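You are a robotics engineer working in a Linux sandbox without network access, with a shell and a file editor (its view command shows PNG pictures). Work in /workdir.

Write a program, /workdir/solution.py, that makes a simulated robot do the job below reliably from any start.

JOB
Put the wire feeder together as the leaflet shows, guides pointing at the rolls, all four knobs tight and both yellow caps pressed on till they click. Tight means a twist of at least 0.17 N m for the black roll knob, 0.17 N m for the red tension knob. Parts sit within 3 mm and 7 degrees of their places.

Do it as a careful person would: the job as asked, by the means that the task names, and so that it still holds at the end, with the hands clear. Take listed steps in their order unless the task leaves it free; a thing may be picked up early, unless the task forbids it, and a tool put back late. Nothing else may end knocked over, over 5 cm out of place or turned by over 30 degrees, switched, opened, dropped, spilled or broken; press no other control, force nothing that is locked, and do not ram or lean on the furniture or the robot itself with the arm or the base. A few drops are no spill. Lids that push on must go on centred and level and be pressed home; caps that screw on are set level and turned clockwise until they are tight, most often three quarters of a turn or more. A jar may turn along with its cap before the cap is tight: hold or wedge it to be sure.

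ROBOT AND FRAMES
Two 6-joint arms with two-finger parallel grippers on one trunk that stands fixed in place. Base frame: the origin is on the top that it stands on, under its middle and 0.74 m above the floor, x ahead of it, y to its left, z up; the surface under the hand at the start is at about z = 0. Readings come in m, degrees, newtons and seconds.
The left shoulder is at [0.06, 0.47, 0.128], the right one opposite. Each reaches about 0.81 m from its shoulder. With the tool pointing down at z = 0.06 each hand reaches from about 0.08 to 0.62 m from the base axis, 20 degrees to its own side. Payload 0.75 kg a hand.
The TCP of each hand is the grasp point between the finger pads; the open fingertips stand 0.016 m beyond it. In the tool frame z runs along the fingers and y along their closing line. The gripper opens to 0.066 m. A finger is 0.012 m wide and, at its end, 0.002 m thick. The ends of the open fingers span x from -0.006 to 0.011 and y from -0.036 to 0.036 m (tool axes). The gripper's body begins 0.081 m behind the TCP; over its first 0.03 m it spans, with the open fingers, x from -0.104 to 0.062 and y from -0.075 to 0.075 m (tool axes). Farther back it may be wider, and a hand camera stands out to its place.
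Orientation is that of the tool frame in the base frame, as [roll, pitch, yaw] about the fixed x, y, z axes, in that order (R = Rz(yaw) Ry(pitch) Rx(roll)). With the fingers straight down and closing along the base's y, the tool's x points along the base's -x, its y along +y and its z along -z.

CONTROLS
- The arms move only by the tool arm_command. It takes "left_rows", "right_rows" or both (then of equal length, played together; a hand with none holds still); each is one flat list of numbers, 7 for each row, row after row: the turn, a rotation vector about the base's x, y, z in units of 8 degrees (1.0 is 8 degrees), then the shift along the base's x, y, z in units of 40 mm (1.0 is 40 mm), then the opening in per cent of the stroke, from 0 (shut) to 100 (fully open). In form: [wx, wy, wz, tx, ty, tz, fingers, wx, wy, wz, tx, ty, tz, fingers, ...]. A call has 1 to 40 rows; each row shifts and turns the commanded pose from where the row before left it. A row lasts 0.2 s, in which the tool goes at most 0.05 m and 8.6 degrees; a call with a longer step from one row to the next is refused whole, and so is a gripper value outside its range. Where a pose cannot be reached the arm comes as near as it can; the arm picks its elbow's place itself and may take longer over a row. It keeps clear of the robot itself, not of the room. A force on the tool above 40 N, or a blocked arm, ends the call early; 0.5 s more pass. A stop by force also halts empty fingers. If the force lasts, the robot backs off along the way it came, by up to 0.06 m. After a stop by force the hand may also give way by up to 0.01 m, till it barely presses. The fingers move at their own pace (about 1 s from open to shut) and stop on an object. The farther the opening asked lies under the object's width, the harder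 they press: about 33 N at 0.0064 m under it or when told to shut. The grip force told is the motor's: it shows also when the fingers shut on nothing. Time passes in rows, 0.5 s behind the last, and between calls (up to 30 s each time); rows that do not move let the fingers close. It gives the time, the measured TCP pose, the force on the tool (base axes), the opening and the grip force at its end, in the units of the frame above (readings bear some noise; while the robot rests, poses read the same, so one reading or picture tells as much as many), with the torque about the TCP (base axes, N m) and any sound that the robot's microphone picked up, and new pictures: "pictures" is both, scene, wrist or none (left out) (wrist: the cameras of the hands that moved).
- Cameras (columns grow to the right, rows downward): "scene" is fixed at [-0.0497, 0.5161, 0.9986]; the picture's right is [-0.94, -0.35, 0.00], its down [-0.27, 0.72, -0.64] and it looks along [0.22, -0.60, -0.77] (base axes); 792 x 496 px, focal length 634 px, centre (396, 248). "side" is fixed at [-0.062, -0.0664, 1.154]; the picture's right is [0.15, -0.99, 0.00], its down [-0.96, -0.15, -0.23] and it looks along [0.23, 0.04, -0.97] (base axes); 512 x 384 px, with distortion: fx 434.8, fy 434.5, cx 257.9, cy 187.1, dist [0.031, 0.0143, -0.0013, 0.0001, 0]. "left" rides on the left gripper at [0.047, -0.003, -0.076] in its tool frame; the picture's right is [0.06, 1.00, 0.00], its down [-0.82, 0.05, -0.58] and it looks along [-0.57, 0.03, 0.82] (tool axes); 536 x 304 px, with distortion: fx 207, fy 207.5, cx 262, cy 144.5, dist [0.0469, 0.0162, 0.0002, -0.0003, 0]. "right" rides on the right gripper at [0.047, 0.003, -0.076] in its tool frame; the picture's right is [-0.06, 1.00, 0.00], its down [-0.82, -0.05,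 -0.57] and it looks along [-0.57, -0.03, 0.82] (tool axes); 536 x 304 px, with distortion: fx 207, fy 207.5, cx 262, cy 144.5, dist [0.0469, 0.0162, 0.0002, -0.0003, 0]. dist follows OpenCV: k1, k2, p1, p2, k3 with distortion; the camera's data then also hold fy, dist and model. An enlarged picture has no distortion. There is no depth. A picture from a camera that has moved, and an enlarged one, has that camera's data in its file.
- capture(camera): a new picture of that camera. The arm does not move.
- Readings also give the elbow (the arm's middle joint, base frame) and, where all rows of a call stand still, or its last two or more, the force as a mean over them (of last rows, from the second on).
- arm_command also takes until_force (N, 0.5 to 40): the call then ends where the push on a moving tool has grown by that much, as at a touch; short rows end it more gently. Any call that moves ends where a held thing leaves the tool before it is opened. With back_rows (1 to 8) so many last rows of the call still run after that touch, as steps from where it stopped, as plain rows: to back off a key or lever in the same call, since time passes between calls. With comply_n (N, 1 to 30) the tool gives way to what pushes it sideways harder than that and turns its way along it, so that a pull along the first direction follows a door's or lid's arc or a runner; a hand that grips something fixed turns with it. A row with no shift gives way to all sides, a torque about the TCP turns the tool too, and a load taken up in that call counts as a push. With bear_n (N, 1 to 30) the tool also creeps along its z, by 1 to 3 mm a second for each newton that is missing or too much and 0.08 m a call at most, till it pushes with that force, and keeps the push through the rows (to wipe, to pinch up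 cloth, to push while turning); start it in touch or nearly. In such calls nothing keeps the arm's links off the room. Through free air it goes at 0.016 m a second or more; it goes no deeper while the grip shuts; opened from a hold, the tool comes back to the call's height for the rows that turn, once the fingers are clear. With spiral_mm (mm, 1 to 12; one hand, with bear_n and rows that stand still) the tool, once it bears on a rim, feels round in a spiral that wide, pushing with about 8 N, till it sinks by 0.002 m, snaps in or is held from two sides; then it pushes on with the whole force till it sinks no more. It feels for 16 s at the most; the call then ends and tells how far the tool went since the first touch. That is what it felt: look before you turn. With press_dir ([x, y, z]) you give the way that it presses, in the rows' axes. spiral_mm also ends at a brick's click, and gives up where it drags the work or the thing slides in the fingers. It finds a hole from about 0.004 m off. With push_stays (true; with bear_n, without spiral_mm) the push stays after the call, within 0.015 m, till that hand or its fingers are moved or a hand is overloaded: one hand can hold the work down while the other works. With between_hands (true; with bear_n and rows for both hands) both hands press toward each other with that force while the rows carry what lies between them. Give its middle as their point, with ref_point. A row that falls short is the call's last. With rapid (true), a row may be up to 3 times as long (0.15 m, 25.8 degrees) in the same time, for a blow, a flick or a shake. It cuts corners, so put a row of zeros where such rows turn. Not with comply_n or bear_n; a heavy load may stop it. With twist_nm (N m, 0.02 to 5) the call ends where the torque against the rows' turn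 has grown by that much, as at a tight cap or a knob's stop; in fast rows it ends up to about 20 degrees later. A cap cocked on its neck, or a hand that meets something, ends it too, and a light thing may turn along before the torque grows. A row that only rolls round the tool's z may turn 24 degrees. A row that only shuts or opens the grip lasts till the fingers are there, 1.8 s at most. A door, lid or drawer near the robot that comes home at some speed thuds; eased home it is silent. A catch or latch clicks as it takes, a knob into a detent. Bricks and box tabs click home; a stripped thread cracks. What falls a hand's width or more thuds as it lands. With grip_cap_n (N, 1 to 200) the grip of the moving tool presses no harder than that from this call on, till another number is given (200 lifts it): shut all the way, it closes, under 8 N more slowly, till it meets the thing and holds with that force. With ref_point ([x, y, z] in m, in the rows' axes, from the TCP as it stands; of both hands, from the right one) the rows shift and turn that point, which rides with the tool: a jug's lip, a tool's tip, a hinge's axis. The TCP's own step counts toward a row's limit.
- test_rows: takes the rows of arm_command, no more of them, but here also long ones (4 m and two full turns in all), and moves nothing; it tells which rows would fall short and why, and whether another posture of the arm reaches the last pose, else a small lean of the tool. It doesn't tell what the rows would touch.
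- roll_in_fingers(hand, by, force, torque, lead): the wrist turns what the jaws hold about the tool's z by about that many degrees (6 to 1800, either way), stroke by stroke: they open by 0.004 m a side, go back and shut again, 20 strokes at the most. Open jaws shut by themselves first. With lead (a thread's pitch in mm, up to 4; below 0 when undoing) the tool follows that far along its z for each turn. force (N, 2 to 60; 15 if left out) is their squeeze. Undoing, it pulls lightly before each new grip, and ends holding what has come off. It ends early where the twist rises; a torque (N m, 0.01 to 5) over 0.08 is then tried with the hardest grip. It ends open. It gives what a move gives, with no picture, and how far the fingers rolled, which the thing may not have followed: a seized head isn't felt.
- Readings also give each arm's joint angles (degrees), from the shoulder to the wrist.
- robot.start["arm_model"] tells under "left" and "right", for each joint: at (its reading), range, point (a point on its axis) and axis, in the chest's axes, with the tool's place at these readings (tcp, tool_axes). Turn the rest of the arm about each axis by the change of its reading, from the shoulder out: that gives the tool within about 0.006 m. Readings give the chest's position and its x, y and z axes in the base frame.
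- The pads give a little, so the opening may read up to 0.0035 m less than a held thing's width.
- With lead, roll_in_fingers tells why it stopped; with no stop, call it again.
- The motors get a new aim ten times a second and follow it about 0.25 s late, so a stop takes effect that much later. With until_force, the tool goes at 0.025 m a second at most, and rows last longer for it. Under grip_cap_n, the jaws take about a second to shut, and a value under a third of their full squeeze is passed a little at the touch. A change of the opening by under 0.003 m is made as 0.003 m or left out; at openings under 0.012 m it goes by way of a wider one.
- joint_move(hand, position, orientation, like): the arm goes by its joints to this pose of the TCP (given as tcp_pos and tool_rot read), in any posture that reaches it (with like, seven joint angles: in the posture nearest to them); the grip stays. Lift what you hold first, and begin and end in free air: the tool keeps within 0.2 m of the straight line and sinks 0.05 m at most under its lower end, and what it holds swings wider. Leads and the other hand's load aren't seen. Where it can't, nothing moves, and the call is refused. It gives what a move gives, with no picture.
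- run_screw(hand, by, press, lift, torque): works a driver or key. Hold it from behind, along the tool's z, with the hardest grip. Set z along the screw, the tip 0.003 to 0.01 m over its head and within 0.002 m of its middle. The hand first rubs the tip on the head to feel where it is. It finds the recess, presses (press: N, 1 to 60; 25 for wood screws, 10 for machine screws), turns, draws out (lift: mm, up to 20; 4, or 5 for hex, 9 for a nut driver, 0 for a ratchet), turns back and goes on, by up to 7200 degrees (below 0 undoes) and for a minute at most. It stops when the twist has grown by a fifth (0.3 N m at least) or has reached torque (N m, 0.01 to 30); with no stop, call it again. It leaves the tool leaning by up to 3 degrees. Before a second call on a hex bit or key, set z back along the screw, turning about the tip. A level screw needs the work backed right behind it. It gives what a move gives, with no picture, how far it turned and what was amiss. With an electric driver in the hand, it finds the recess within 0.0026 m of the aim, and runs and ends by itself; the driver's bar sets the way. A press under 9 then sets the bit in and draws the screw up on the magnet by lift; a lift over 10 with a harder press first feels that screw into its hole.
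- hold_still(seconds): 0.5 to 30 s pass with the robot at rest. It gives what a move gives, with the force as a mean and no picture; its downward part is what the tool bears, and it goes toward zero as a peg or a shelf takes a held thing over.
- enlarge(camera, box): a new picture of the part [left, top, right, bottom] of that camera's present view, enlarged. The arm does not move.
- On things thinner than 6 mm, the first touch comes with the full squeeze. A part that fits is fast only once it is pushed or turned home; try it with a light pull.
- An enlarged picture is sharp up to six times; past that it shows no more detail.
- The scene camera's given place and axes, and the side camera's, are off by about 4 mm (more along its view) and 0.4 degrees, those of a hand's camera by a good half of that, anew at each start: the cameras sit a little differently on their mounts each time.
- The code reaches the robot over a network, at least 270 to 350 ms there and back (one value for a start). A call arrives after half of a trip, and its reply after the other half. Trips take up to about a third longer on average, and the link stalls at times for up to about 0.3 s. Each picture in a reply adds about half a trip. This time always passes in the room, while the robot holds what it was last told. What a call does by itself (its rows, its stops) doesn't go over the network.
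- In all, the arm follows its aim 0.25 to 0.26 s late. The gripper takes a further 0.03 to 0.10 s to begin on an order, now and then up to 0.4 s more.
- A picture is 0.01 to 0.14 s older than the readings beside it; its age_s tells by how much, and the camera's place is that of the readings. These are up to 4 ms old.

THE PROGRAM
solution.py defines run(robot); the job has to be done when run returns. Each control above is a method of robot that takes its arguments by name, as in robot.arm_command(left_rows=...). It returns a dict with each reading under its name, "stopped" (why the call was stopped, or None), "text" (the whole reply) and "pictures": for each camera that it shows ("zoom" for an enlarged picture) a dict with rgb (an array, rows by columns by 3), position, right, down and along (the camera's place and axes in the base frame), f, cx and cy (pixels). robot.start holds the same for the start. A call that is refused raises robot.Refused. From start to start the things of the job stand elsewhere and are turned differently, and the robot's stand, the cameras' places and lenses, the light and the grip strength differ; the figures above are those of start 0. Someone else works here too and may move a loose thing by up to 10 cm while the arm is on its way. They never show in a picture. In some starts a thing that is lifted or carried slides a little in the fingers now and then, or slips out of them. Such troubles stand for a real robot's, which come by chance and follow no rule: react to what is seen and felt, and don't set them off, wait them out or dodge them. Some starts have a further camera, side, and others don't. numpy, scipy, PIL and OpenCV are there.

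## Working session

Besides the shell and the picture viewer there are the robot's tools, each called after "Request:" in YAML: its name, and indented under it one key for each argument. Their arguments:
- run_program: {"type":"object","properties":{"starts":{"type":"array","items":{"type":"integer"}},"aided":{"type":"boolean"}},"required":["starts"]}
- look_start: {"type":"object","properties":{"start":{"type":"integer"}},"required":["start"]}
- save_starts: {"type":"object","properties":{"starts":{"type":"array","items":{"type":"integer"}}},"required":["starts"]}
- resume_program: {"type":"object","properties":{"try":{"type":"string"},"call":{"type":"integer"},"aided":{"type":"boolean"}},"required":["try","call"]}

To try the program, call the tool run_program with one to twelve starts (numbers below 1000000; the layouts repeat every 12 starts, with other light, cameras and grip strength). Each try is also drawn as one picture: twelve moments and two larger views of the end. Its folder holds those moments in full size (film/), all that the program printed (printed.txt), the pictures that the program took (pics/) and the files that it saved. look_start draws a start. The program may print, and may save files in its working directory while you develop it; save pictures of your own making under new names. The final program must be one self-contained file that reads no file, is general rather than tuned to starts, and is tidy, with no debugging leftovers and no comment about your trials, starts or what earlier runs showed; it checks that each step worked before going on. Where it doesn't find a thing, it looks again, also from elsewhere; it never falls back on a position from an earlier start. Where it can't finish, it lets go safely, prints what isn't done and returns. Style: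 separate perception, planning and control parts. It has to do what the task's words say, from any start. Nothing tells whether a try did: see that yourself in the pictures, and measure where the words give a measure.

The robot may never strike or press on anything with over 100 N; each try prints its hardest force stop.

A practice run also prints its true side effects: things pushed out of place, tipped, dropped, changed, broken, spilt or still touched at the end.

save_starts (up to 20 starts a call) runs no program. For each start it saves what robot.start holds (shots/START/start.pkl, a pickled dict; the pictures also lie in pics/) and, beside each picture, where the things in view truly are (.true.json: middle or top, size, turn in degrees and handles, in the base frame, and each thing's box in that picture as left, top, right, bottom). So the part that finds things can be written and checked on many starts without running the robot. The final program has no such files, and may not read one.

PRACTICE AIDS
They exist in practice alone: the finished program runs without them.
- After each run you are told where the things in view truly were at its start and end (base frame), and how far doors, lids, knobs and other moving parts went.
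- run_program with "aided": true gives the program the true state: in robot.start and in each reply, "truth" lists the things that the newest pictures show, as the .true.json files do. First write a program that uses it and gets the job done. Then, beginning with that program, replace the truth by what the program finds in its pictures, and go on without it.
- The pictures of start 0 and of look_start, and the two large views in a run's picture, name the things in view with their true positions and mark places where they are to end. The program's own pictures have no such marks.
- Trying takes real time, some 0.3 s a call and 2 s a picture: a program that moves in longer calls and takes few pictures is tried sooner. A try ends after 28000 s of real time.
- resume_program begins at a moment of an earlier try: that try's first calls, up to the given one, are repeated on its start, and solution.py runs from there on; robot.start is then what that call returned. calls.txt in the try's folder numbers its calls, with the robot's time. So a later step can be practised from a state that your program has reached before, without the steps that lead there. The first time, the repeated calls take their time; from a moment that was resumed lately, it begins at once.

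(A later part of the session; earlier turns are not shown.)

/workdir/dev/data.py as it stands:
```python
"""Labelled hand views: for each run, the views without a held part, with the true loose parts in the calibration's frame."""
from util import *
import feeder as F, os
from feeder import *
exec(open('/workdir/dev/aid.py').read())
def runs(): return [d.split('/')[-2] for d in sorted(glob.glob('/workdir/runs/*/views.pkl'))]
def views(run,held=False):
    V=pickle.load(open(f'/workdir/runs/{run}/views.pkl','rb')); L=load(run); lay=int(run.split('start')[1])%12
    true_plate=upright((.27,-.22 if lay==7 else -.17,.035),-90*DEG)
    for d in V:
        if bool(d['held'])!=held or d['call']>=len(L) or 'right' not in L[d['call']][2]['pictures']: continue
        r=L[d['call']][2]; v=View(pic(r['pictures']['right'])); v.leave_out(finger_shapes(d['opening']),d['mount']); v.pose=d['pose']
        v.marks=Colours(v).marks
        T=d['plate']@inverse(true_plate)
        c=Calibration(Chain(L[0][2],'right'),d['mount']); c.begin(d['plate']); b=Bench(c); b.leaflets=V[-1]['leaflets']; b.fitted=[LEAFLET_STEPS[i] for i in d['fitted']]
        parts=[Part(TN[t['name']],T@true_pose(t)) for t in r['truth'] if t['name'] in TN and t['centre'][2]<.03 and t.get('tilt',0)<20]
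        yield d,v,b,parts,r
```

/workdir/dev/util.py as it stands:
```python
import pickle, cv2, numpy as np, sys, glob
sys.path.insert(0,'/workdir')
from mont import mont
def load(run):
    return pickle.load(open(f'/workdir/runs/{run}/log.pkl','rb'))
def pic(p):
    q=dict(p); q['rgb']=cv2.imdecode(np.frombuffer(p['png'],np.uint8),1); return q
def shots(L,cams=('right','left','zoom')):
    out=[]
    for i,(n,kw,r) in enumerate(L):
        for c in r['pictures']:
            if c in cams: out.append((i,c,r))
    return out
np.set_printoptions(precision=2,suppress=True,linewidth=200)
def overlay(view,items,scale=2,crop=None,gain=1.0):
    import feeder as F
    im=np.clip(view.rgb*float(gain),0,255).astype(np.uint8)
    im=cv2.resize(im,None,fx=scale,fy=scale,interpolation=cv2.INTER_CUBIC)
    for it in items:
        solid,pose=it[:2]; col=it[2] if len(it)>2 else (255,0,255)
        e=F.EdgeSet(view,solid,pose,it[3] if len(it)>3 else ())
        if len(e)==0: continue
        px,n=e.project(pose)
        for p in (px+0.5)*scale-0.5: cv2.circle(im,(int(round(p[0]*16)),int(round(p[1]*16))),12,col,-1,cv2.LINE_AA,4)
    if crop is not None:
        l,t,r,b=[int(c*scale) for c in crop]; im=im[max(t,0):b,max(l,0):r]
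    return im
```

Request:
run_program:
  starts: [130,131,132,133,134,135,136,137,138,139,140,141]
  aided: false

```text
start 130: the program ran to its end; ended at 1134 s after 563 calls; force stops 0; side effects: none; picture: runs/023_start130/film.png
truly, at the start (base frame, m): blue wire guide middle [0.306, 0.015, 0.015], turned -107.0 degrees; white wire guide middle [0.241, 0.036, 0.015], turned -85.0 degrees; brass wire guide middle [0.444, -0.04, 0.015], turned -50.0 degrees; drive roll middle [0.1, -0.017, 0.007], turned 23.0 degrees; pressure arm middle [0.178, -0.267, 0.012], turned 94.0 degrees; drive roll middle [0.11, 0.055, 0.007], turned 72.0 degrees; pressure arm middle [0.535, -0.404, 0.012], turned 133.0 degrees; black roll knob middle [0.386, -0.042, 0.009], turned -148.0 degrees; red tension knob middle [0.199, -0.427, 0.016], turned -81.0 degrees; yellow pivot cap middle [0.359, -0.35, 0.008], turned -85.0 degrees; black roll knob middle [0.473, 0.028, 0.009], turned -63.0 degrees; red tension knob middle [0.35, -0.418, 0.016], turned 137.0 degrees; yellow pivot cap middle [0.421, -0.391, 0.008], turned 19.0 degrees; brass retaining cap middle [0.31, 0.49, 0.016], turned -90.0 degrees; leaflet middle [0.559, 0.34, 0.133], turned -90.0 degrees; new electrode middle [0.335, 0.25, 0.022], turned -90.0 degrees
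truly, at the end (base frame, m): blue wire guide middle [0.27, -0.08, 0.042], turned -90.0 degrees; white wire guide middle [0.27, -0.17, 0.042], turned -90.0 degrees; brass wire guide middle [0.27, -0.261, 0.042], turned 90.0 degrees; drive roll middle [0.25, -0.215, 0.048], turned -93.0 degrees; pressure arm middle [0.299, -0.124, 0.047], turned -90.0 degrees; drive roll middle [0.25, -0.125, 0.048], turned 88.0 degrees; pressure arm middle [0.3, -0.215, 0.047], turned -90.0 degrees; red tension knob middle [0.316, -0.241, 0.069], turned -118.0 degrees; yellow pivot cap middle [0.316, -0.189, 0.061], turned -69.0 degrees; red tension knob middle [0.316, -0.099, 0.069], turned 112.0 degrees; yellow pivot cap middle [0.316, -0.151, 0.061], turned 51.0 degrees; brass retaining cap middle [0.31, 0.49, 0.016], turned -90.0 degrees; copper nozzle middle [0.22, 0.49, 0.023], turned -90.0 degrees; new electrode middle [0.335, 0.25, 0.022], turned -90.0 degrees; leaflet middle [0.559, 0.34, 0.133], turned -90.0 degrees; scrap tray middle [0.23, 0.22, 0.013], turned -90.0 degrees
The feeder is assembled.

start 131: the program ran to its end; ended at 1578 s after 458 calls; force stops 0; side effects: none; picture: runs/023_start131/film.png
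truly, at the start (base frame, m): blue wire guide middle [0.127, 0.114, 0.015], turned 32.0 degrees; white wire guide middle [0.324, -0.017, 0.015], turned -129.0 degrees; brass wire guide middle [0.291, 0.051, 0.015], turned -115.0 degrees; drive roll middle [0.135, -0.014, 0.007], turned -123.0 degrees; pressure arm middle [0.159, -0.126, 0.012], turned -163.0 degrees; drive roll middle [0.24, 0.123, 0.007], turned -112.0 degrees; pressure arm middle [0.11, -0.345, 0.012], turned -71.0 degrees; black roll knob middle [0.424, -0.144, 0.009], turned 161.0 degrees; red tension knob middle [0.15, -0.237, 0.016], turned -164.0 degrees; yellow pivot cap middle [0.381, -0.339, 0.008], turned 122.0 degrees; black roll knob middle [0.311, 0.112, 0.009], turned -95.0 degrees; red tension knob middle [0.214, -0.42, 0.016], turned 122.0 degrees; yellow pivot cap middle [0.301, -0.439, 0.008], turned -50.0 degrees; brass retaining cap middle [0.31, 0.49, 0.016], turned -90.0 degrees; copper nozzle middle [0.22, 0.49, 0.023], turned -90.0 degrees; leaflet middle [0.559, 0.34, 0.133], turned -90.0 degrees
truly, at the end (base frame, m): blue wire guide middle [0.453, -0.423, 0.015], turned -122.0 degrees; white wire guide middle [0.324, -0.017, 0.015], turned -129.0 degrees; brass wire guide middle [0.291, 0.051, 0.015], turned -115.0 degrees; drive roll middle [0.135, -0.014, 0.007], turned -123.0 degrees; pressure arm middle [0.159, -0.126, 0.012], turned -163.0 degrees; drive roll middle [0.24, 0.123, 0.007], turned -112.0 degrees; pressure arm middle [0.11, -0.345, 0.012], turned -71.0 degrees; black roll knob middle [0.424, -0.144, 0.009], turned 161.0 degrees; red tension knob middle [0.15, -0.237, 0.016], turned -164.0 degrees; yellow pivot cap middle [0.381, -0.339, 0.008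], turned 122.0 degrees; black roll knob middle [0.311, 0.112, 0.009], turned -95.0 degrees; red tension knob middle [0.214, -0.42, 0.016], turned 122.0 degrees; yellow pivot cap middle [0.301, -0.439, 0.008], turned -50.0 degrees; brass retaining cap middle [0.31, 0.49, 0.016], turned -90.0 degrees; copper nozzle middle [0.22, 0.49, 0.023], turned -90.0 degrees; new electrode middle [0.335, 0.25, 0.022], turned -90.0 degrees
blue guide (inlet side): the part does not go down onto its seat
blue guide (inlet side): the part does not go down onto its seat
blue guide (inlet side): the part does not go down onto its seat
blue guide (inlet side): the part does not go down onto its seat
blue guide (inlet side): the part does not go down onto its seat
blue guide (inlet side): the part does not go down onto its seat
blue guide (inlet side): the part does not go down onto its seat
blue guide (inlet side): the part does not go down onto its seat
Giving up: blue guide (inlet side) went wrong too often.
Not done: blue guide (inlet side), white guide (middle), brass guide (outlet side), drive roll (inlet side), drive roll (outlet side), black roll knob (inlet side), black roll knob (outlet side), pressure arm (inlet side), pressure arm (outlet side), yellow cap (inlet side), yellow cap (outlet side), red tension knob (inlet side), red tension knob (outlet side)

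start 132: the program ran to its end; ended at 1163 s after 562 calls; force stops 0; side effects: none; picture: runs/023_start132/film.png
truly, at the start (base frame, m): blue wire guide middle [0.105, -0.026, 0.015], turned 4.0 degrees; white wire guide middle [0.278, -0.018, 0.015], turned -138.0 degrees; brass wire guide middle [0.373, -0.097, 0.015], turned -128.0 degrees; drive roll middle [0.108, 0.111, 0.007], turned -129.0 degrees; pressure arm middle [0.25, -0.394, 0.012], turned -123.0 degrees; drive roll middle [0.276, 0.113, 0.007], turned 174.0 degrees; pressure arm middle [0.111, -0.181, 0.012], turned -45.0 degrees; black roll knob middle [0.4, -0.007, 0.009], turned -164.0 degrees; red tension knob middle [0.169, -0.375, 0.016], turned -176.0 degrees; yellow pivot cap middle [0.257, -0.491, 0.008], turned -100.0 degrees; black roll knob middle [0.296, 0.062, 0.009], turned -92.0 degrees; red tension knob middle [0.34, -0.372, 0.016], turned -142.0 degrees; yellow pivot cap middle [0.396, -0.406, 0.008], turned -100.0 degrees; brass retaining cap middle [0.31, 0.49, 0.016], turned -90.0 degrees; leaflet middle [0.559, 0.34, 0.133], turned -90.0 degrees; copper nozzle middle [0.22, 0.49, 0.023], turned -90.0 degrees
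truly, at the end (base frame, m): blue wire guide middle [0.27, -0.08, 0.042], turned -90.0 degrees; white wire guide middle [0.27, -0.17, 0.042], turned -90.0 degrees; brass wire guide middle [0.27, -0.262, 0.042], turned 90.0 degrees; drive roll middle [0.25, -0.125, 0.048], turned -179.0 degrees; pressure arm middle [0.3, -0.215, 0.047], turned -90.0 degrees; drive roll middle [0.25, -0.215, 0.048], turned 90.0 degrees; pressure arm middle [0.299, -0.125, 0.047], turned -90.0 degrees; black roll knob middle [0.25, -0.215, 0.064], turned 178.0 degrees; red tension knob middle [0.316, -0.241, 0.069], turned 166.0 degrees; yellow pivot cap middle [0.316, -0.151, 0.061], turned -58.0 degrees; black roll knob middle [0.25, -0.125, 0.064], turned -106.0 degrees; red tension knob middle [0.316, -0.099, 0.069], turned -170.0 degrees; yellow pivot cap middle [0.316, -0.189, 0.061], turned -85.0 degrees; brass retaining cap middle [0.31, 0.49, 0.016], turned -90.0 degrees; copper nozzle middle [0.22, 0.49, 0.023], turned -90.0 degrees; new electrode middle [0.335, 0.25, 0.022], turned -90.0 degrees
drive roll (outlet side): the part has slipped out of the fingers
The feeder is assembled.

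start 133: the program ran to its end; ended at 1316 s after 665 calls; force stops 0; side effects: none; picture: runs/023_start133/film.png
truly, at the start (base frame, m): blue wire guide middle [0.08, -0.061, 0.015], turned 1.0 degrees; white wire guide middle [0.309, 0.022, 0.015], turned -101.0 degrees; brass wire guide middle [0.347, 0.017, 0.015], turned -88.0 degrees; drive roll middle [0.157, -0.013, 0.007], turned -99.0 degrees; pressure arm middle [0.132, -0.308, 0.012], turned -6.0 degrees; drive roll middle [0.239, 0.11, 0.007], turned 79.0 degrees; pressure arm middle [0.438, -0.312, 0.012], turned 144.0 degrees; black roll knob middle [0.388, -0.065, 0.009], turned 113.0 degrees; red tension knob middle [0.034, -0.335, 0.016], turned -101.0 degrees; yellow pivot cap middle [0.323, -0.344, 0.008], turned 55.0 degrees; black roll knob middle [0.461, -0.014, 0.009], turned 34.0 degrees; red tension knob middle [0.198, -0.469, 0.016], turned -54.0 degrees; yellow pivot cap middle [0.314, -0.46, 0.008], turned 92.0 degrees; brass retaining cap middle [0.31, 0.49, 0.016], turned -90.0 degrees; leaflet middle [0.559, 0.34, 0.133], turned -90.0 degrees; copper nozzle middle [0.22, 0.49, 0.023], turned -90.0 degrees
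truly, at the end (base frame, m): blue wire guide middle [0.27, -0.08, 0.042], turned -90.0 degrees; white wire guide middle [0.27, -0.17, 0.042], turned -90.0 degrees; brass wire guide middle [0.27, -0.262, 0.042], turned 90.0 degrees; drive roll middle [0.25, -0.125, 0.048], turned -179.0 degrees; pressure arm middle [0.3, -0.216, 0.047], turned -89.0 degrees; drive roll middle [0.25, -0.215, 0.048], turned 90.0 degrees; pressure arm middle [0.299, -0.125, 0.047], turned -90.0 degrees; black roll knob middle [0.25, -0.125, 0.064], turned 97.0 degrees; red tension knob middle [0.316, -0.241, 0.069], turned 122.0 degrees; yellow pivot cap middle [0.316, -0.189, 0.061], turned 101.0 degrees; black roll knob middle [0.25, -0.215, 0.064], turned 16.0 degrees; red tension knob middle [0.316, -0.099, 0.069], turned -23.0 degrees; yellow pivot cap middle [0.316, -0.151, 0.061], turned 138.0 degrees; brass retaining cap middle [0.31, 0.49, 0.016], turned -90.0 degrees; copper nozzle middle [0.22, 0.49, 0.023], turned -90.0 degrees; new electrode middle [0.335, 0.25, 0.022], turned -90.0 degrees
The feeder is assembled.

start 134: the program ran to its end; ended at 1177 s after 572 calls; force stops 0; side effects: none; picture: runs/023_start134/film.png
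truly, at the start (base frame, m): blue wire guide middle [0.284, 0.108, 0.015], turned 100.0 degrees; white wire guide middle [0.202, -0.001, 0.015], turned -63.0 degrees; brass wire guide middle [0.42, -0.095, 0.015], turned 76.0 degrees; drive roll middle [0.202, 0.096, 0.007], turned 178.0 degrees; pressure arm middle [0.135, -0.327, 0.012], turned 43.0 degrees; drive roll middle [0.387, 0.076, 0.007], turned -79.0 degrees; pressure arm middle [0.417, -0.344, 0.012], turned 122.0 degrees; black roll knob middle [0.381, 0.004, 0.009], turned -61.0 degrees; red tension knob middle [0.269, -0.353, 0.016], turned 16.0 degrees; yellow pivot cap middle [0.333, -0.423, 0.008], turned 135.0 degrees; black roll knob middle [0.416, 0.18, 0.009], turned -52.0 degrees; red tension knob middle [0.247, -0.423, 0.016], turned -77.0 degrees; yellow pivot cap middle [0.45, -0.428, 0.008], turned 27.0 degrees; leaflet middle [0.559, 0.34, 0.133], turned -90.0 degrees; new electrode middle [0.335, 0.25, 0.022], turned -90.0 degrees; burnt electrode middle [0.335, 0.2, 0.022], turned -90.0 degrees
truly, at the end (base frame, m): blue wire guide middle [0.27, -0.08, 0.042], turned -90.0 degrees; white wire guide middle [0.27, -0.17, 0.042], turned -90.0 degrees; brass wire guide middle [0.27, -0.262, 0.042], turned 90.0 degrees; drive roll middle [0.25, -0.125, 0.048], turned -180.0 degrees; pressure arm middle [0.299, -0.215, 0.047], turned -90.0 degrees; drive roll middle [0.25, -0.215, 0.048], turned -1.0 degrees; pressure arm middle [0.299, -0.125, 0.047], turned -89.0 degrees; black roll knob middle [0.25, -0.125, 0.064], turned -81.0 degrees; red tension knob middle [0.316, -0.099, 0.069], turned 11.0 degrees; yellow pivot cap middle [0.316, -0.189, 0.061], turned 179.0 degrees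; black roll knob middle [0.25, -0.215, 0.064], turned 127.0 degrees; red tension knob middle [0.316, -0.241, 0.069], turned -111.0 degrees; yellow pivot cap middle [0.316, -0.151, 0.061], turned 71.0 degrees; new electrode middle [0.335, 0.25, 0.022], turned -90.0 degrees; leaflet middle [0.559, 0.34, 0.133], turned -90.0 degrees; burnt electrode middle [0.335, 0.2, 0.022], turned -90.0 degrees
The feeder is assembled.

start 135: the program ran to its end; ended at 1379 s after 691 calls; force stops 0; side effects: none; picture: runs/023_start135/film.png
truly, at the start (base frame, m): blue wire guide middle [0.15, -0.065, 0.015], turned 15.0 degrees; white wire guide middle [0.251, 0.048, 0.015], turned -100.0 degrees; brass wire guide middle [0.369, 0.003, 0.015], turned -121.0 degrees; drive roll middle [0.102, 0.084, 0.007], turned 4.0 degrees; pressure arm middle [0.246, -0.41, 0.012], turned -176.0 degrees; drive roll middle [0.194, 0.096, 0.007], turned 62.0 degrees; pressure arm middle [0.438, -0.095, 0.012], turned 12.0 degrees; black roll knob middle [0.329, 0.067, 0.009], turned -37.0 degrees; red tension knob middle [0.089, -0.243, 0.016], turned 155.0 degrees; yellow pivot cap middle [0.483, -0.301, 0.008], turned -74.0 degrees; black roll knob middle [0.447, 0.082, 0.009], turned 11.0 degrees; red tension knob middle [0.432, -0.286, 0.016], turned 38.0 degrees; yellow pivot cap middle [0.341, -0.334, 0.008], turned 131.0 degrees; burnt electrode middle [0.335, 0.2, 0.022], turned -90.0 degrees; scrap tray middle [0.23, 0.22, 0.013], turned -90.0 degrees; new electrode middle [0.335, 0.25, 0.022], turned -90.0 degrees
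truly, at the end (base frame, m): blue wire guide middle [0.27, -0.08, 0.042], turned -90.0 degrees; white wire guide middle [0.27, -0.17, 0.042], turned -90.0 degrees; brass wire guide middle [0.27, -0.262, 0.042], turned 90.0 degrees; drive roll middle [0.25, -0.215, 0.048], turned -90.0 degrees; pressure arm middle [0.299, -0.125, 0.047], turned -90.0 degrees; drive roll middle [0.25, -0.125, 0.048], turned -1.0 degrees; pressure arm middle [0.299, -0.215, 0.047], turned -90.0 degrees; black roll knob middle [0.25, -0.125, 0.064], turned -66.0 degrees; red tension knob middle [0.316, -0.099, 0.069], turned 108.0 degrees; yellow pivot cap middle [0.316, -0.151, 0.061], turned -60.0 degrees; black roll knob middle [0.25, -0.215, 0.064], turned -115.0 degrees; red tension knob middle [0.316, -0.241, 0.069], turned 43.0 degrees; yellow pivot cap middle [0.316, -0.189, 0.061], turned 148.0 degrees; brass retaining cap middle [0.31, 0.49, 0.016], turned -90.0 degrees; copper nozzle middle [0.22, 0.49, 0.023], turned -90.0 degrees; new electrode middle [0.335, 0.25, 0.022], turned -90.0 degrees
The feeder is assembled.

start 136: the program ran to its end; ended at 1112 s after 558 calls; force stops 0; side effects: none; picture: runs/023_start136/film.png
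truly, at the start (base frame, m): blue wire guide middle [0.092, -0.038, 0.015], turned 65.0 degrees; white wire guide middle [0.396, -0.024, 0.015], turned 110.0 degrees; brass wire guide middle [0.457, -0.005, 0.015], turned -6.0 degrees; drive roll middle [0.105, 0.111, 0.007], turned -126.0 degrees; pressure arm middle [0.179, -0.205, 0.012], turned 72.0 degrees; drive roll middle [0.26, 0.113, 0.007], turned -126.0 degrees; pressure arm middle [0.435, -0.273, 0.012], turned -35.0 degrees; black roll knob middle [0.352, 0.09, 0.009], turned 19.0 degrees; red tension knob middle [0.22, -0.337, 0.016], turned -89.0 degrees; yellow pivot cap middle [0.242, -0.438, 0.008], turned -114.0 degrees; black roll knob middle [0.283, 0.045, 0.009], turned -26.0 degrees; red tension knob middle [0.381, -0.455, 0.016], turned 71.0 degrees; yellow pivot cap middle [0.29, -0.411, 0.008], turned 81.0 degrees; brass retaining cap middle [0.31, 0.49, 0.016], turned -90.0 degrees; leaflet middle [0.559, 0.34, 0.133], turned -90.0 degrees; copper nozzle middle [0.22, 0.49, 0.023], turned -90.0 degrees
truly, at the end (base frame, m): blue wire guide middle [0.27, -0.08, 0.042], turned -90.0 degrees; white wire guide middle [0.27, -0.17, 0.042], turned 90.0 degrees; brass wire guide middle [0.27, -0.262, 0.042], turned 90.0 degrees; drive roll middle [0.25, -0.125, 0.048], turned 180.0 degrees; pressure arm middle [0.3, -0.125, 0.047], turned -90.0 degrees; drive roll middle [0.25, -0.215, 0.048], turned -89.0 degrees; pressure arm middle [0.3, -0.215, 0.047], turned -90.0 degrees; black roll knob middle [0.25, -0.215, 0.064], turned -58.0 degrees; red tension knob middle [0.316, -0.241, 0.069], turned -87.0 degrees; yellow pivot cap middle [0.316, -0.189, 0.061], turned -69.0 degrees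; black roll knob middle [0.25, -0.125, 0.064], turned -41.0 degrees; red tension knob middle [0.316, -0.099, 0.069], turned 100.0 degrees; yellow pivot cap middle [0.316, -0.151, 0.061], turned 125.0 degrees; brass retaining cap middle [0.31, 0.49, 0.016], turned -90.0 degrees; copper nozzle middle [0.22, 0.49, 0.023], turned -90.0 degrees; new electrode middle [0.335, 0.25, 0.022], turned -90.0 degrees
The feeder is assembled.

start 137: the program ran to its end; ended at 1190 s after 576 calls; force stops 0; side effects: none; picture: runs/023_start137/film.png
truly, at the start (base frame, m): blue wire guide middle [0.186, -0.079, 0.015], turned -115.0 degrees; white wire guide middle [0.128, -0.081, 0.015], turned 116.0 degrees; brass wire guide middle [0.389, -0.079, 0.015], turned -95.0 degrees; drive roll middle [0.14, 0.123, 0.007], turned 25.0 degrees; pressure arm middle [0.22, -0.383, 0.012], turned -163.0 degrees; drive roll middle [0.365, 0.003, 0.007], turned -96.0 degrees; pressure arm middle [0.027, -0.278, 0.012], turned -105.0 degrees; black roll knob middle [0.305, 0.014, 0.009], turned -78.0 degrees; red tension knob middle [0.203, -0.483, 0.016], turned 169.0 degrees; yellow pivot cap middle [0.357, -0.34, 0.008], turned -30.0 degrees; black roll knob middle [0.421, 0.102, 0.009], turned 3.0 degrees; red tension knob middle [0.253, -0.479, 0.016], turned 18.0 degrees; yellow pivot cap middle [0.312, -0.335, 0.008], turned -179.0 degrees; brass retaining cap middle [0.31, 0.49, 0.016], turned -90.0 degrees; copper nozzle middle [0.22, 0.49, 0.023], turned -90.0 degrees; leaflet middle [0.559, 0.34, 0.133], turned -90.0 degrees
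truly, at the end (base frame, m): blue wire guide middle [0.27, -0.08, 0.042], turned -90.0 degrees; white wire guide middle [0.27, -0.17, 0.042], turned 90.0 degrees; brass wire guide middle [0.27, -0.262, 0.042], turned 90.0 degrees; drive roll middle [0.25, -0.125, 0.048], turned 0.0 degrees; pressure arm middle [0.299, -0.215, 0.047], turned -90.0 degrees; drive roll middle [0.25, -0.215, 0.048], turned 1.0 degrees; pressure arm middle [0.3, -0.125, 0.047], turned -90.0 degrees; black roll knob middle [0.25, -0.125, 0.064], turned -106.0 degrees; red tension knob middle [0.316, -0.241, 0.069], turned -157.0 degrees; yellow pivot cap middle [0.316, -0.151, 0.061], turned 1.0 degrees; black roll knob middle [0.25, -0.215, 0.064], turned -127.0 degrees; red tension knob middle [0.316, -0.099, 0.069], turned 23.0 degrees; yellow pivot cap middle [0.316, -0.189, 0.061], turned -178.0 degrees; brass retaining cap middle [0.31, 0.49, 0.016], turned -90.0 degrees; copper nozzle middle [0.22, 0.49, 0.023], turned -90.0 degrees; new electrode middle [0.335, 0.25, 0.022], turned -90.0 degrees
The feeder is assembled.

start 138: the program ran to its end; ended at 1206 s after 609 calls; force stops 1, the hardest at 40 N; side effects: none; picture: runs/023_start138/film.png
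truly, at the start (base frame, m): blue wire guide middle [0.097, 0.046, 0.015], turned -63.0 degrees; white wire guide middle [0.302, -0.039, 0.015], turned -152.0 degrees; brass wire guide middle [0.403, -0.025, 0.015], turned -63.0 degrees; drive roll middle [0.216, 0.126, 0.007], turned -82.0 degrees; pressure arm middle [0.125, -0.235, 0.012], turned 173.0 degrees; drive roll middle [0.281, 0.125, 0.007], turned -60.0 degrees; pressure arm middle [0.023, -0.323, 0.012], turned -37.0 degrees; black roll knob middle [0.326, 0.022, 0.009], turned -124.0 degrees; red tension knob middle [0.369, -0.368, 0.016], turned -34.0 degrees; yellow pivot cap middle [0.253, -0.483, 0.008], turned 53.0 degrees; black roll knob middle [0.394, 0.118, 0.009], turned -75.0 degrees; red tension knob middle [0.268, -0.426, 0.016], turned -30.0 degrees; yellow pivot cap middle [0.295, -0.376, 0.008], turned -135.0 degrees; brass retaining cap middle [0.31, 0.49, 0.016], turned -90.0 degrees; leaflet middle [0.559, 0.34, 0.133], turned -90.0 degrees; copper nozzle middle [0.22, 0.49, 0.023], turned -90.0 degrees
truly, at the end (base frame, m): blue wire guide middle [0.27, -0.08, 0.042], turned -89.0 degrees; white wire guide middle [0.27, -0.17, 0.042], turned -90.0 degrees; brass wire guide middle [0.27, -0.261, 0.042], turned 90.0 degrees; drive roll middle [0.25, -0.125, 0.048], turned -90.0 degrees; pressure arm middle [0.299, -0.125, 0.047], turned -89.0 degrees; drive roll middle [0.25, -0.215, 0.048], turned 89.0 degrees; pressure arm middle [0.299, -0.216, 0.047], turned -90.0 degrees; black roll knob middle [0.25, -0.125, 0.064], turned -151.0 degrees; red tension knob middle [0.316, -0.099, 0.069], turned -17.0 degrees; yellow pivot cap middle [0.316, -0.151, 0.061], turned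 111.0 degrees; black roll knob middle [0.25, -0.215, 0.064], turned 178.0 degrees; red tension knob middle [0.316, -0.241, 0.069], turned -65.0 degrees; yellow pivot cap middle [0.316, -0.189, 0.061], turned -90.0 degrees; brass retaining cap middle [0.31, 0.49, 0.016], turned -90.0 degrees; copper nozzle middle [0.22, 0.49, 0.023], turned -90.0 degrees; new electrode middle [0.335, 0.25, 0.022], turned -90.0 degrees
The feeder is assembled.

start 139: the program ran to its end; ended at 1181 s after 592 calls; force stops 0; side effects: none; picture: runs/023_start139/film.png
truly, at the start (base frame, m): blue wire guide middle [0.11, -0.17, 0.015], turned -16.0 degrees; white wire guide middle [0.206, -0.093, 0.015], turned 85.0 degrees; brass wire guide middle [0.281, -0.048, 0.015], turned -14.0 degrees; drive roll middle [0.115, 0.083, 0.007], turned -19.0 degrees; pressure arm middle [0.253, -0.394, 0.012], turned -172.0 degrees; drive roll middle [0.273, 0.008, 0.007], turned 59.0 degrees; pressure arm middle [0.138, -0.251, 0.012], turned -27.0 degrees; black roll knob middle [0.368, -0.037, 0.009], turned -77.0 degrees; red tension knob middle [-0.001, -0.324, 0.016], turned 28.0 degrees; yellow pivot cap middle [0.266, -0.523, 0.008], turned -109.0 degrees; black roll knob middle [0.387, 0.076, 0.009], turned 20.0 degrees; red tension knob middle [0.368, -0.529, 0.016], turned 37.0 degrees; yellow pivot cap middle [0.379, -0.38, 0.008], turned 164.0 degrees; brass retaining cap middle [0.31, 0.44, 0.016], turned -90.0 degrees; leaflet middle [0.559, 0.29, 0.133], turned -90.0 degrees; copper nozzle middle [0.22, 0.44, 0.023], turned -90.0 degrees
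truly, at the end (base frame, m): blue wire guide middle [0.27, -0.13, 0.042], turned -90.0 degrees; white wire guide middle [0.27, -0.22, 0.042], turned 90.0 degrees; brass wire guide middle [0.27, -0.311, 0.042], turned 90.0 degrees; drive roll middle [0.25, -0.265, 0.048], turned 0.0 degrees; pressure arm middle [0.299, -0.265, 0.047], turned -90.0 degrees; drive roll middle [0.25, -0.175, 0.048], turned 0.0 degrees; pressure arm middle [0.3, -0.174, 0.047], turned -90.0 degrees; black roll knob middle [0.25, -0.175, 0.064], turned -92.0 degrees; red tension knob middle [0.316, -0.291, 0.069], turned -93.0 degrees; yellow pivot cap middle [0.316, -0.201, 0.061], turned -49.0 degrees; black roll knob middle [0.25, -0.265, 0.064], turned 130.0 degrees; red tension knob middle [0.316, -0.149, 0.069], turned 59.0 degrees; yellow pivot cap middle [0.316, -0.239, 0.061], turned 179.0 degrees; brass retaining cap middle [0.31, 0.44, 0.016], turned -90.0 degrees; copper nozzle middle [0.22, 0.44, 0.023], turned -90.0 degrees; leaflet middle [0.559, 0.29, 0.133], turned -90.0 degrees
The feeder is assembled.

start 140: the program ran to its end; ended at 1311 s after 606 calls; force stops 0; side effects: none; picture: runs/023_start140/film.png
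truly, at the start (base frame, m): blue wire guide middle [0.191, -0.056, 0.015], turned 88.0 degrees; white wire guide middle [0.252, -0.014, 0.015], turned 139.0 degrees; brass wire guide middle [0.316, 0.071, 0.015], turned 80.0 degrees; drive roll middle [0.204, 0.073, 0.007], turned -92.0 degrees; pressure arm middle [0.171, -0.146, 0.012], turned 77.0 degrees; drive roll middle [0.374, 0.094, 0.007], turned 25.0 degrees; pressure arm middle [0.207, -0.371, 0.012], turned -102.0 degrees; black roll knob middle [0.378, -0.093, 0.009], turned -113.0 degrees; red tension knob middle [0.279, -0.379, 0.016], turned -138.0 degrees; yellow pivot cap middle [0.274, -0.481, 0.008], turned 123.0 degrees; black roll knob middle [0.475, 0.087, 0.009], turned 18.0 degrees; red tension knob middle [0.362, -0.336, 0.016], turned 109.0 degrees; yellow pivot cap middle [0.34, -0.467, 0.008], turned 100.0 degrees; brass retaining cap middle [0.31, 0.49, 0.016], turned -90.0 degrees; copper nozzle middle [0.22, 0.49, 0.023], turned -90.0 degrees; leaflet middle [0.559, 0.34, 0.133], turned -90.0 degrees
truly, at the end (base frame, m): blue wire guide middle [0.27, -0.08, 0.042], turned -91.0 degrees; white wire guide middle [0.27, -0.17, 0.042], turned 90.0 degrees; brass wire guide middle [0.27, -0.262, 0.042], turned 90.0 degrees; drive roll middle [0.25, -0.125, 0.048], turned -90.0 degrees; pressure arm middle [0.299, -0.125, 0.047], turned -90.0 degrees; drive roll middle [0.25, -0.215, 0.048], turned 179.0 degrees; pressure arm middle [0.3, -0.216, 0.047], turned -90.0 degrees; black roll knob middle [0.25, -0.125, 0.064], turned -112.0 degrees; red tension knob middle [0.316, -0.099, 0.069], turned -140.0 degrees; yellow pivot cap middle [0.316, -0.151, 0.061], turned 169.0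 degrees; black roll knob middle [0.25, -0.215, 0.064], turned -56.0 degrees; red tension knob middle [0.316, -0.241, 0.069], turned 35.0 degrees; yellow pivot cap middle [0.316, -0.189, 0.061], turned 147.0 degrees; brass retaining cap middle [0.31, 0.49, 0.016], turned -90.0 degrees; copper nozzle middle [0.22, 0.49, 0.023], turned -90.0 degrees; new electrode middle [0.335, 0.25, 0.022], turned -90.0 degrees
The feeder is assembled.

start 141: the program ran to its end; ended at 1125 s after 546 calls; force stops 0; side effects: none; picture: runs/023_start141/film.png
truly, at the start (base frame, m): blue wire guide middle [0.249, 0.011, 0.015], turned -110.0 degrees; white wire guide middle [0.293, 0.014, 0.015], turned -101.0 degrees; brass wire guide middle [0.188, -0.064, 0.015], turned -66.0 degrees; drive roll middle [0.19, 0.063, 0.007], turned -82.0 degrees; pressure arm middle [0.428, -0.368, 0.012], turned 90.0 degrees; drive roll middle [0.257, 0.112, 0.007], turned -146.0 degrees; pressure arm middle [0.257, -0.381, 0.012], turned -144.0 degrees; black roll knob middle [0.386, 0.152, 0.009], turned 177.0 degrees; red tension knob middle [0.161, -0.364, 0.016], turned -155.0 degrees; yellow pivot cap middle [0.265, -0.474, 0.008], turned -111.0 degrees; black roll knob middle [0.374, 0.003, 0.009], turned -109.0 degrees; red tension knob middle [0.354, -0.431, 0.016], turned -121.0 degrees; yellow pivot cap middle [0.429, -0.465, 0.008], turned -143.0 degrees; brass retaining cap middle [0.31, 0.49, 0.016], turned -90.0 degrees; leaflet middle [0.559, 0.34, 0.133], turned -90.0 degrees; copper nozzle middle [0.22, 0.49, 0.023], turned -90.0 degrees
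truly, at the end (base frame, m): blue wire guide middle [0.27, -0.08, 0.042], turned -90.0 degrees; white wire guide middle [0.27, -0.17, 0.042], turned -90.0 degrees; brass wire guide middle [0.27, -0.262, 0.042], turned 90.0 degrees; drive roll middle [0.25, -0.125, 0.048], turned -90.0 degrees; pressure arm middle [0.3, -0.125, 0.047], turned -90.0 degrees; drive roll middle [0.25, -0.215, 0.048], turned 180.0 degrees; pressure arm middle [0.299, -0.215, 0.047], turned -90.0 degrees; black roll knob middle [0.25, -0.215, 0.064], turned 158.0 degrees; red tension knob middle [0.316, -0.241, 0.069], turned -172.0 degrees; yellow pivot cap middle [0.316, -0.151, 0.061], turned -66.0 degrees; black roll knob middle [0.25, -0.125, 0.064], turned -127.0 degrees; red tension knob middle [0.316, -0.099, 0.069], turned -90.0 degrees; yellow pivot cap middle [0.316, -0.189, 0.061], turned -99.0 degrees; brass retaining cap middle [0.31, 0.49, 0.016], turned -90.0 degrees; copper nozzle middle [0.22, 0.49, 0.023], turned -90.0 degrees; new electrode middle [0.335, 0.25, 0.022], turned -90.0 degrees
The feeder is assembled.
```

View /workdir/runs/023_start131/film.png

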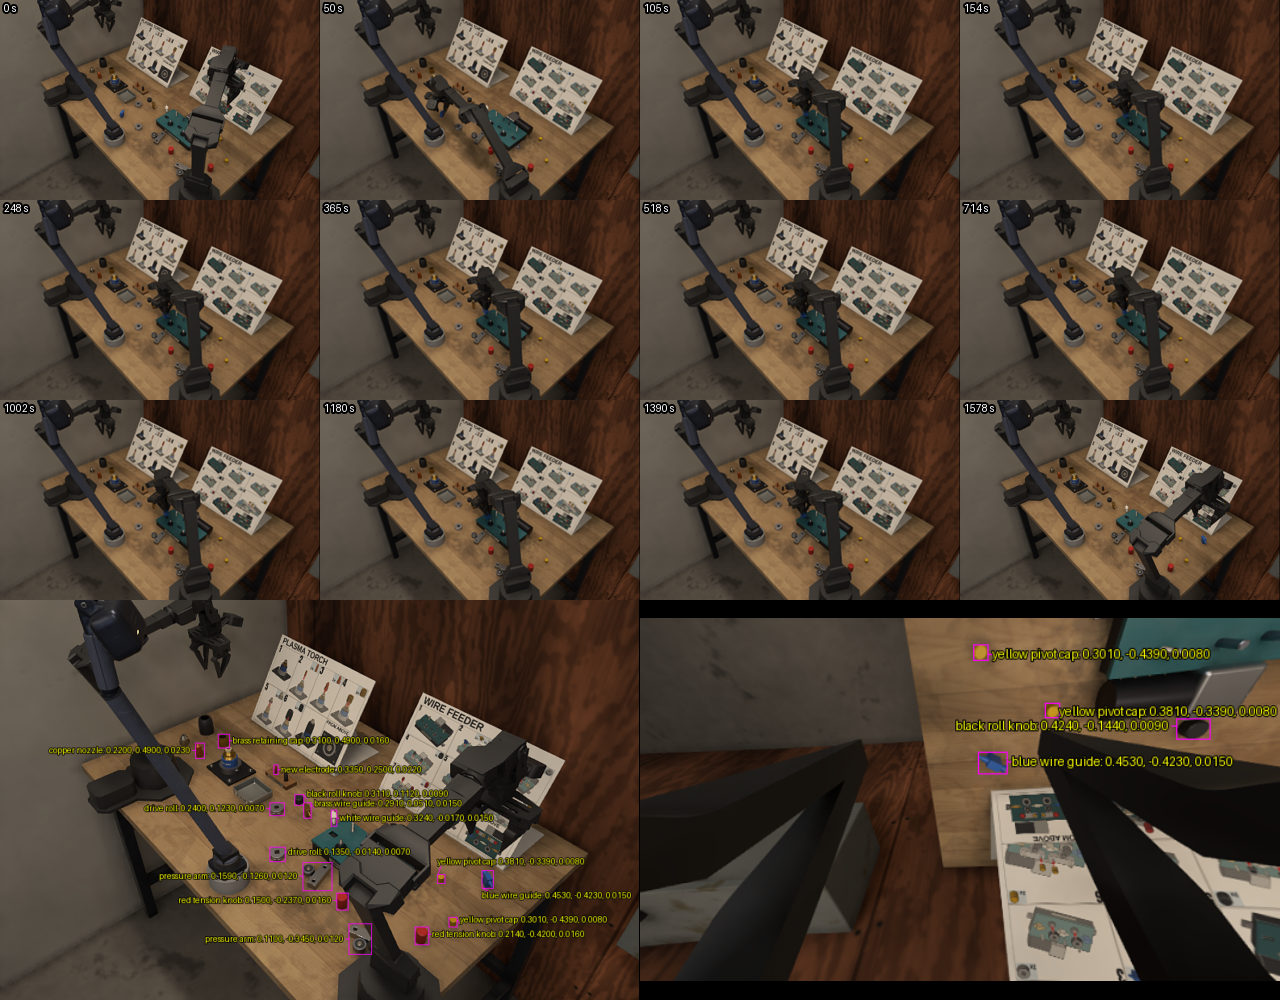

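View /workdir/runs/023_start130/film.png

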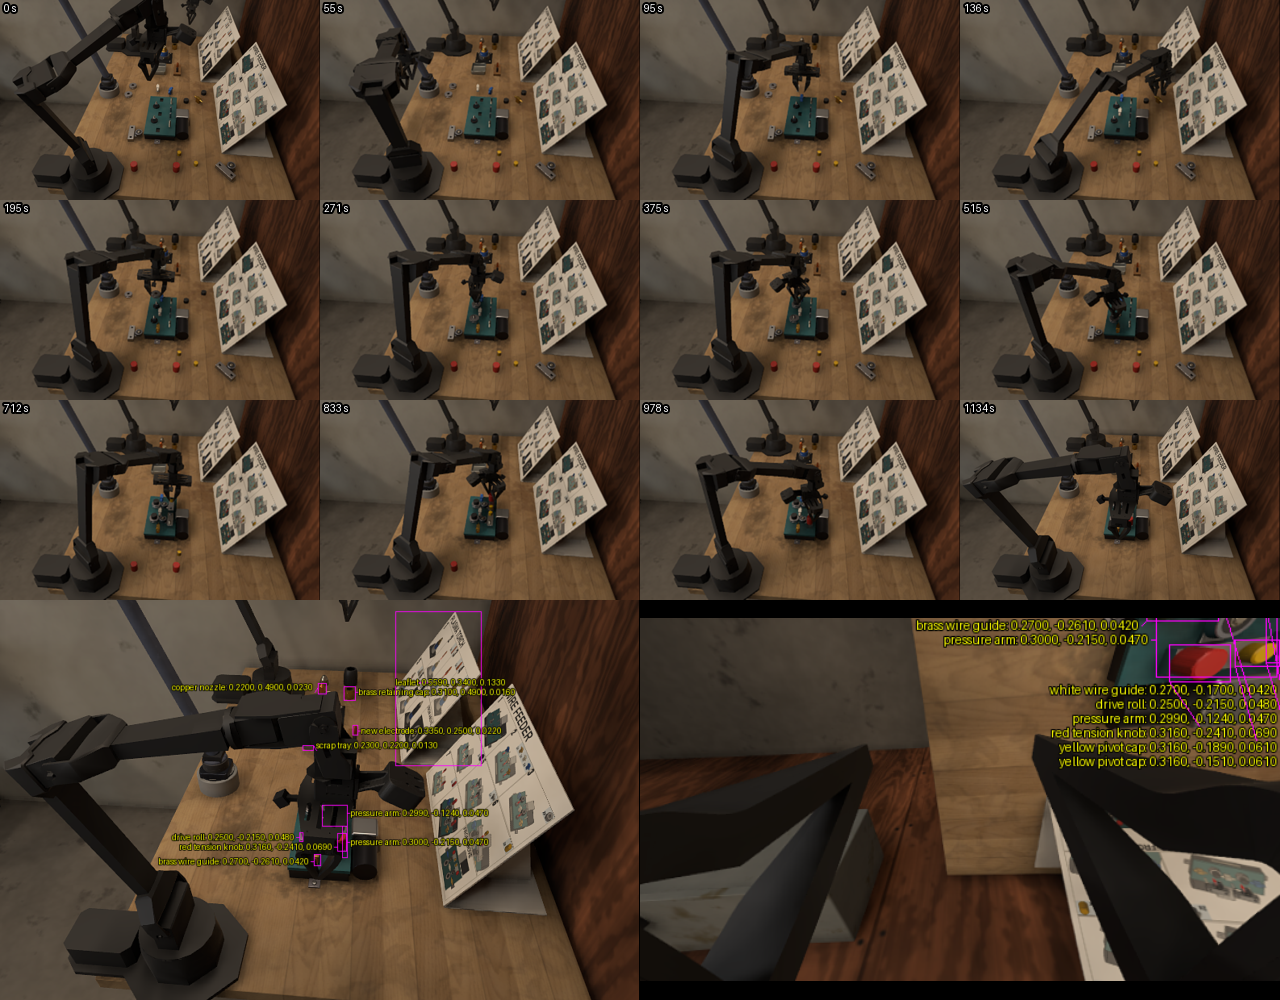

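```bash
cd /workdir; ls runs/023_start131 runs/023_start131/film; ls runs/023_start131/pics | head -40; head -40 runs/023_start131/calls.txt | cut -c1-260; grep -n -i "force" runs/023_start138/calls.txt | grep -v until_force | head -5 | cut -c1-400
```

```text
runs/023_start131:
calls.txt
film
film.png
pics
printed.txt
solution.py

runs/023_start131/film:
00_0s.png
01_50s.png
02_105s.png
03_154s.png
04_248s.png
05_365s.png
06_518s.png
07_714s.png
08_1002s.png
09_1180s.png
10_1390s.png
11_1578s.png
000_left.json
000_left.png
000_right.json
000_right.png
000_scene.json
000_scene.png
000_side.json
000_side.png
003_right.json
003_right.png
006_right.json
006_right.png
009_right.json
009_right.png
012_right.json
012_right.png
014_right.json
014_right.png
017_right.json
017_right.png
020_right.json
020_right.png
026_right.json
026_right.png
029_right.json
029_right.png
042_right.json
042_right.png
045_right.json
045_right.png
058_right.json
058_right.png
061_right.json
061_right.png
073_right.json
073_right.png
076_right.json
076_right.png
088_right.json
088_right.png
1 1.6 s arm_command
2 4.8 s arm_command
3 5.2 s capture
4 9.0 s arm_command
5 9.3 s capture
6 12.2 s arm_command
7 12.5 s capture
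8 17.5 s arm_command
9 17.9 s capture
10 20.6 s arm_command
11 21.0 s capture
12 38.7 s arm_command
13 39.0 s capture
14 44.5 s arm_command
15 44.9 s capture
16 47.6 s arm_command
17 49.9 s arm_command
18 51.5 s arm_command
19 53.4 s arm_command
20 53.7 s capture
21 58.7 s arm_command
22 59.0 s capture
23 61.4 s arm_command
24 63.4 s arm_command
25 64.8 s arm_command
26 67.0 s arm_command
27 80.1 s arm_command
28 84.2 s arm_command
29 86.4 s arm_command
30 97.5 s arm_command
31 97.8 s capture
32 100.5 s arm_command
33 101.9 s arm_command
34 102.3 s capture
35 104.6 s arm_command
36 106.5 s arm_command
37 108.9 s arm_command
38 111.2 s arm_command
39 122.2 s arm_command
40 126.2 s arm_command
```

```bash
cd /workdir; cat mont.py; python3 - <<'EOF'
import glob,cv2,numpy as np
def mont(fs,out,cols=3):
    ims=[cv2.imread(f) for f in fs]
    for im,f in zip(ims,fs): cv2.putText(im,f.split('/')[-1][:3],(4,16),0,0.6,(0,255,255),2)
    while len(ims)%cols: ims.append(np.zeros_like(ims[0]))
    cv2.imwrite(out,np.vstack([np.hstack(ims[i:i+cols]) for i in range(0,len(ims),cols)]))
fs=sorted(glob.glob('runs/023_start131/pics/*_right.png')); print(len(fs))
mont(fs[:12],'tmp/m131.png')
fs=sorted(glob.glob('runs/023_start130/pics/*_right.png')); print(len(fs))
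mont(fs[-6:],'tmp/m130.png')
EOF
cat dev/logwrap.py; cat dev/world.py | head -80; cat dev/rd.py
```

```text
import sys, numpy as np
from PIL import Image, ImageDraw
def mont(files, out, cols=2, scale=1.0, labels=None):
    ims=[Image.open(f).convert('RGB') if isinstance(f,str) else Image.fromarray(f) for f in files]
    ims=[i.resize((int(i.width*scale),int(i.height*scale)),Image.LANCZOS) for i in ims]
    w=max(i.width for i in ims);h=max(i.height for i in ims)
    rows=(len(ims)+cols-1)//cols
    M=Image.new('RGB',(w*cols,h*rows))
    for k,i in enumerate(ims):
        M.paste(i,((k%cols)*w,(k//cols)*h))
        l = labels[k] if labels else (files[k].split('/')[-1] if isinstance(files[k],str) else str(k))
        ImageDraw.Draw(M).text(((k%cols)*w+3,(k//cols)*h+3),l,fill=(255,255,0))
    M.save(out)
if __name__=='__main__':
    mont(sys.argv[4:],sys.argv[1],int(sys.argv[2]),float(sys.argv[3]))
86
84

# ---- development wrapper ----
import pickle as _pk, time as _tm, traceback as _tb, cv2 as _cv
class _Log:
    def __init__(s, robot):
        s._r=robot; s.Refused=robot.Refused; s.log=[]; s._old=[]
        if _RESUME:
            s._old=_pk.load(open(f'/workdir/runs/{_RESUME[0]}/log.pkl','rb'))[:_RESUME[1]+1]; s.start=s._replay('start')
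        else: s.start=robot.start; s._add('start',{},robot.start)
    def _replay(s,name):
        e=s._old.pop(0); s.log.append(e); assert e[0]==name,(len(s.log),e[0],name)
        if 'refused' in e[2]: raise s.Refused(e[2]['refused'])
        return {**e[2],'pictures':{c:{**p,'rgb':_cv.imdecode(np.frombuffer(p['png'],np.uint8),1)} for c,p in e[2]['pictures'].items()}}
    def _add(s,name,kw,r):
        q={k:v for k,v in r.items() if k!='pictures'}
        q['pictures']={c:{**{k:v for k,v in p.items() if k!='rgb'},'png':_cv.imencode('.png',p['rgb'])[1].tobytes()} for c,p in r.get('pictures',{}).items()}
        s.log.append((name,kw,q))
    def __getattr__(s,name):
        def g(**kw):
            if s._old: return s._replay(name)
            try: r=getattr(s._r,name)(**kw)
            except s.Refused as e:
                s.log.append((name,kw,{'refused':str(e),'pictures':{}})); raise
            s._add(name,kw,r); return r
        return g
_VIEWS=[]; _take_in=Bench.take_in
def _logged_take_in(self,picture,angles,opening,held=None,**kw):
    v=_take_in(self,picture,angles,opening,held,**kw); c=self.calibration
    if not kw: _VIEWS.append(dict(call=len(LOG.log)-1,pose=v.pose,tool=c.tool(angles),mount=c.mount(),plate=c.plate(),opening=opening,angles=angles,held=held and (held.kind.name,held.pose),
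        fitted=[LEAFLET_STEPS.index(x) for x in self.fitted],leaflets=self.leaflets,state=c.state,first=c.first_plate,loose=[(p.kind.name,p.pose) for p in self.loose]))
    return v
Bench.take_in=_logged_take_in
_run=run
def run(robot):
    global LOG
    L=LOG=_Log(robot); t0=_tm.time(); _cv.setNumThreads(1)
    import sys as _sys
    _so=_sys.stdout; _sys.stdout=open('out.txt','w',buffering=1)
    try: _run(L)
    except Exception: print(_tb.format_exc()); print(_tb.format_exc()[-600:],file=_so)
    finally:
        _sys.stdout.close(); _sys.stdout=_so
        print('real time',round(_tm.time()-t0),'cpu',round(_tm.process_time()),'calls',len(L.log))
        _pk.dump(L.log,open('log.pkl','wb')); _pk.dump(_VIEWS,open('views.pkl','wb'))
"""world(run,call): bench and planner as they were at a call"""
from data import *
KIND={k.name:k for k in TN.values()}
def world(run,call):
    V=pickle.load(open(f'/workdir/runs/{run}/views.pkl','rb')); d=[d for d in V if d['call']<=call][-1]; L=load(run)
    c=Calibration(Chain(L[0][2],'right'),d['mount']); c.begin(d['first']); c.state=d['state'].copy(); c.state[c.MOUNT]=0; c.last_angles=d['angles']
    b=Bench(c); b.leaflets=d['leaflets']; b.fitted=[LEAFLET_STEPS[i] for i in d['fitted']]; b.loose=[Part(KIND[n],p) for n,p in d['loose']]
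    return d,b,Planner(b)
"""rd.py RUN a b [name]: readings"""
from util import *
L=load(sys.argv[1]); np.set_printoptions(precision=1)
for i in range(int(sys.argv[2]),min(len(L),int(sys.argv[3]))):
    n,kw,r=L[i]
    if 'refused' in r: print(i,r['refused']); continue
    s='left' if 'left_rows' in kw or kw.get('camera')=='left' else 'right'
    if n=='capture':
        if len(sys.argv)>4: print(i,'pic',[(t['centre'],t['yaw'],t['tilt']) for t in r.get('truth',[]) if sys.argv[4] in t['name']])
    else: print(i,len(kw[s+'_rows'])//7,np.array(r[s+'_tcp_pos'])*1e3,np.delete(r[s+'_joint angles'],2),r[s+'_ft_force'],r[s+'_grip_width'],(r['stopped'] or '')[:70],r.get('heard') or '')
```

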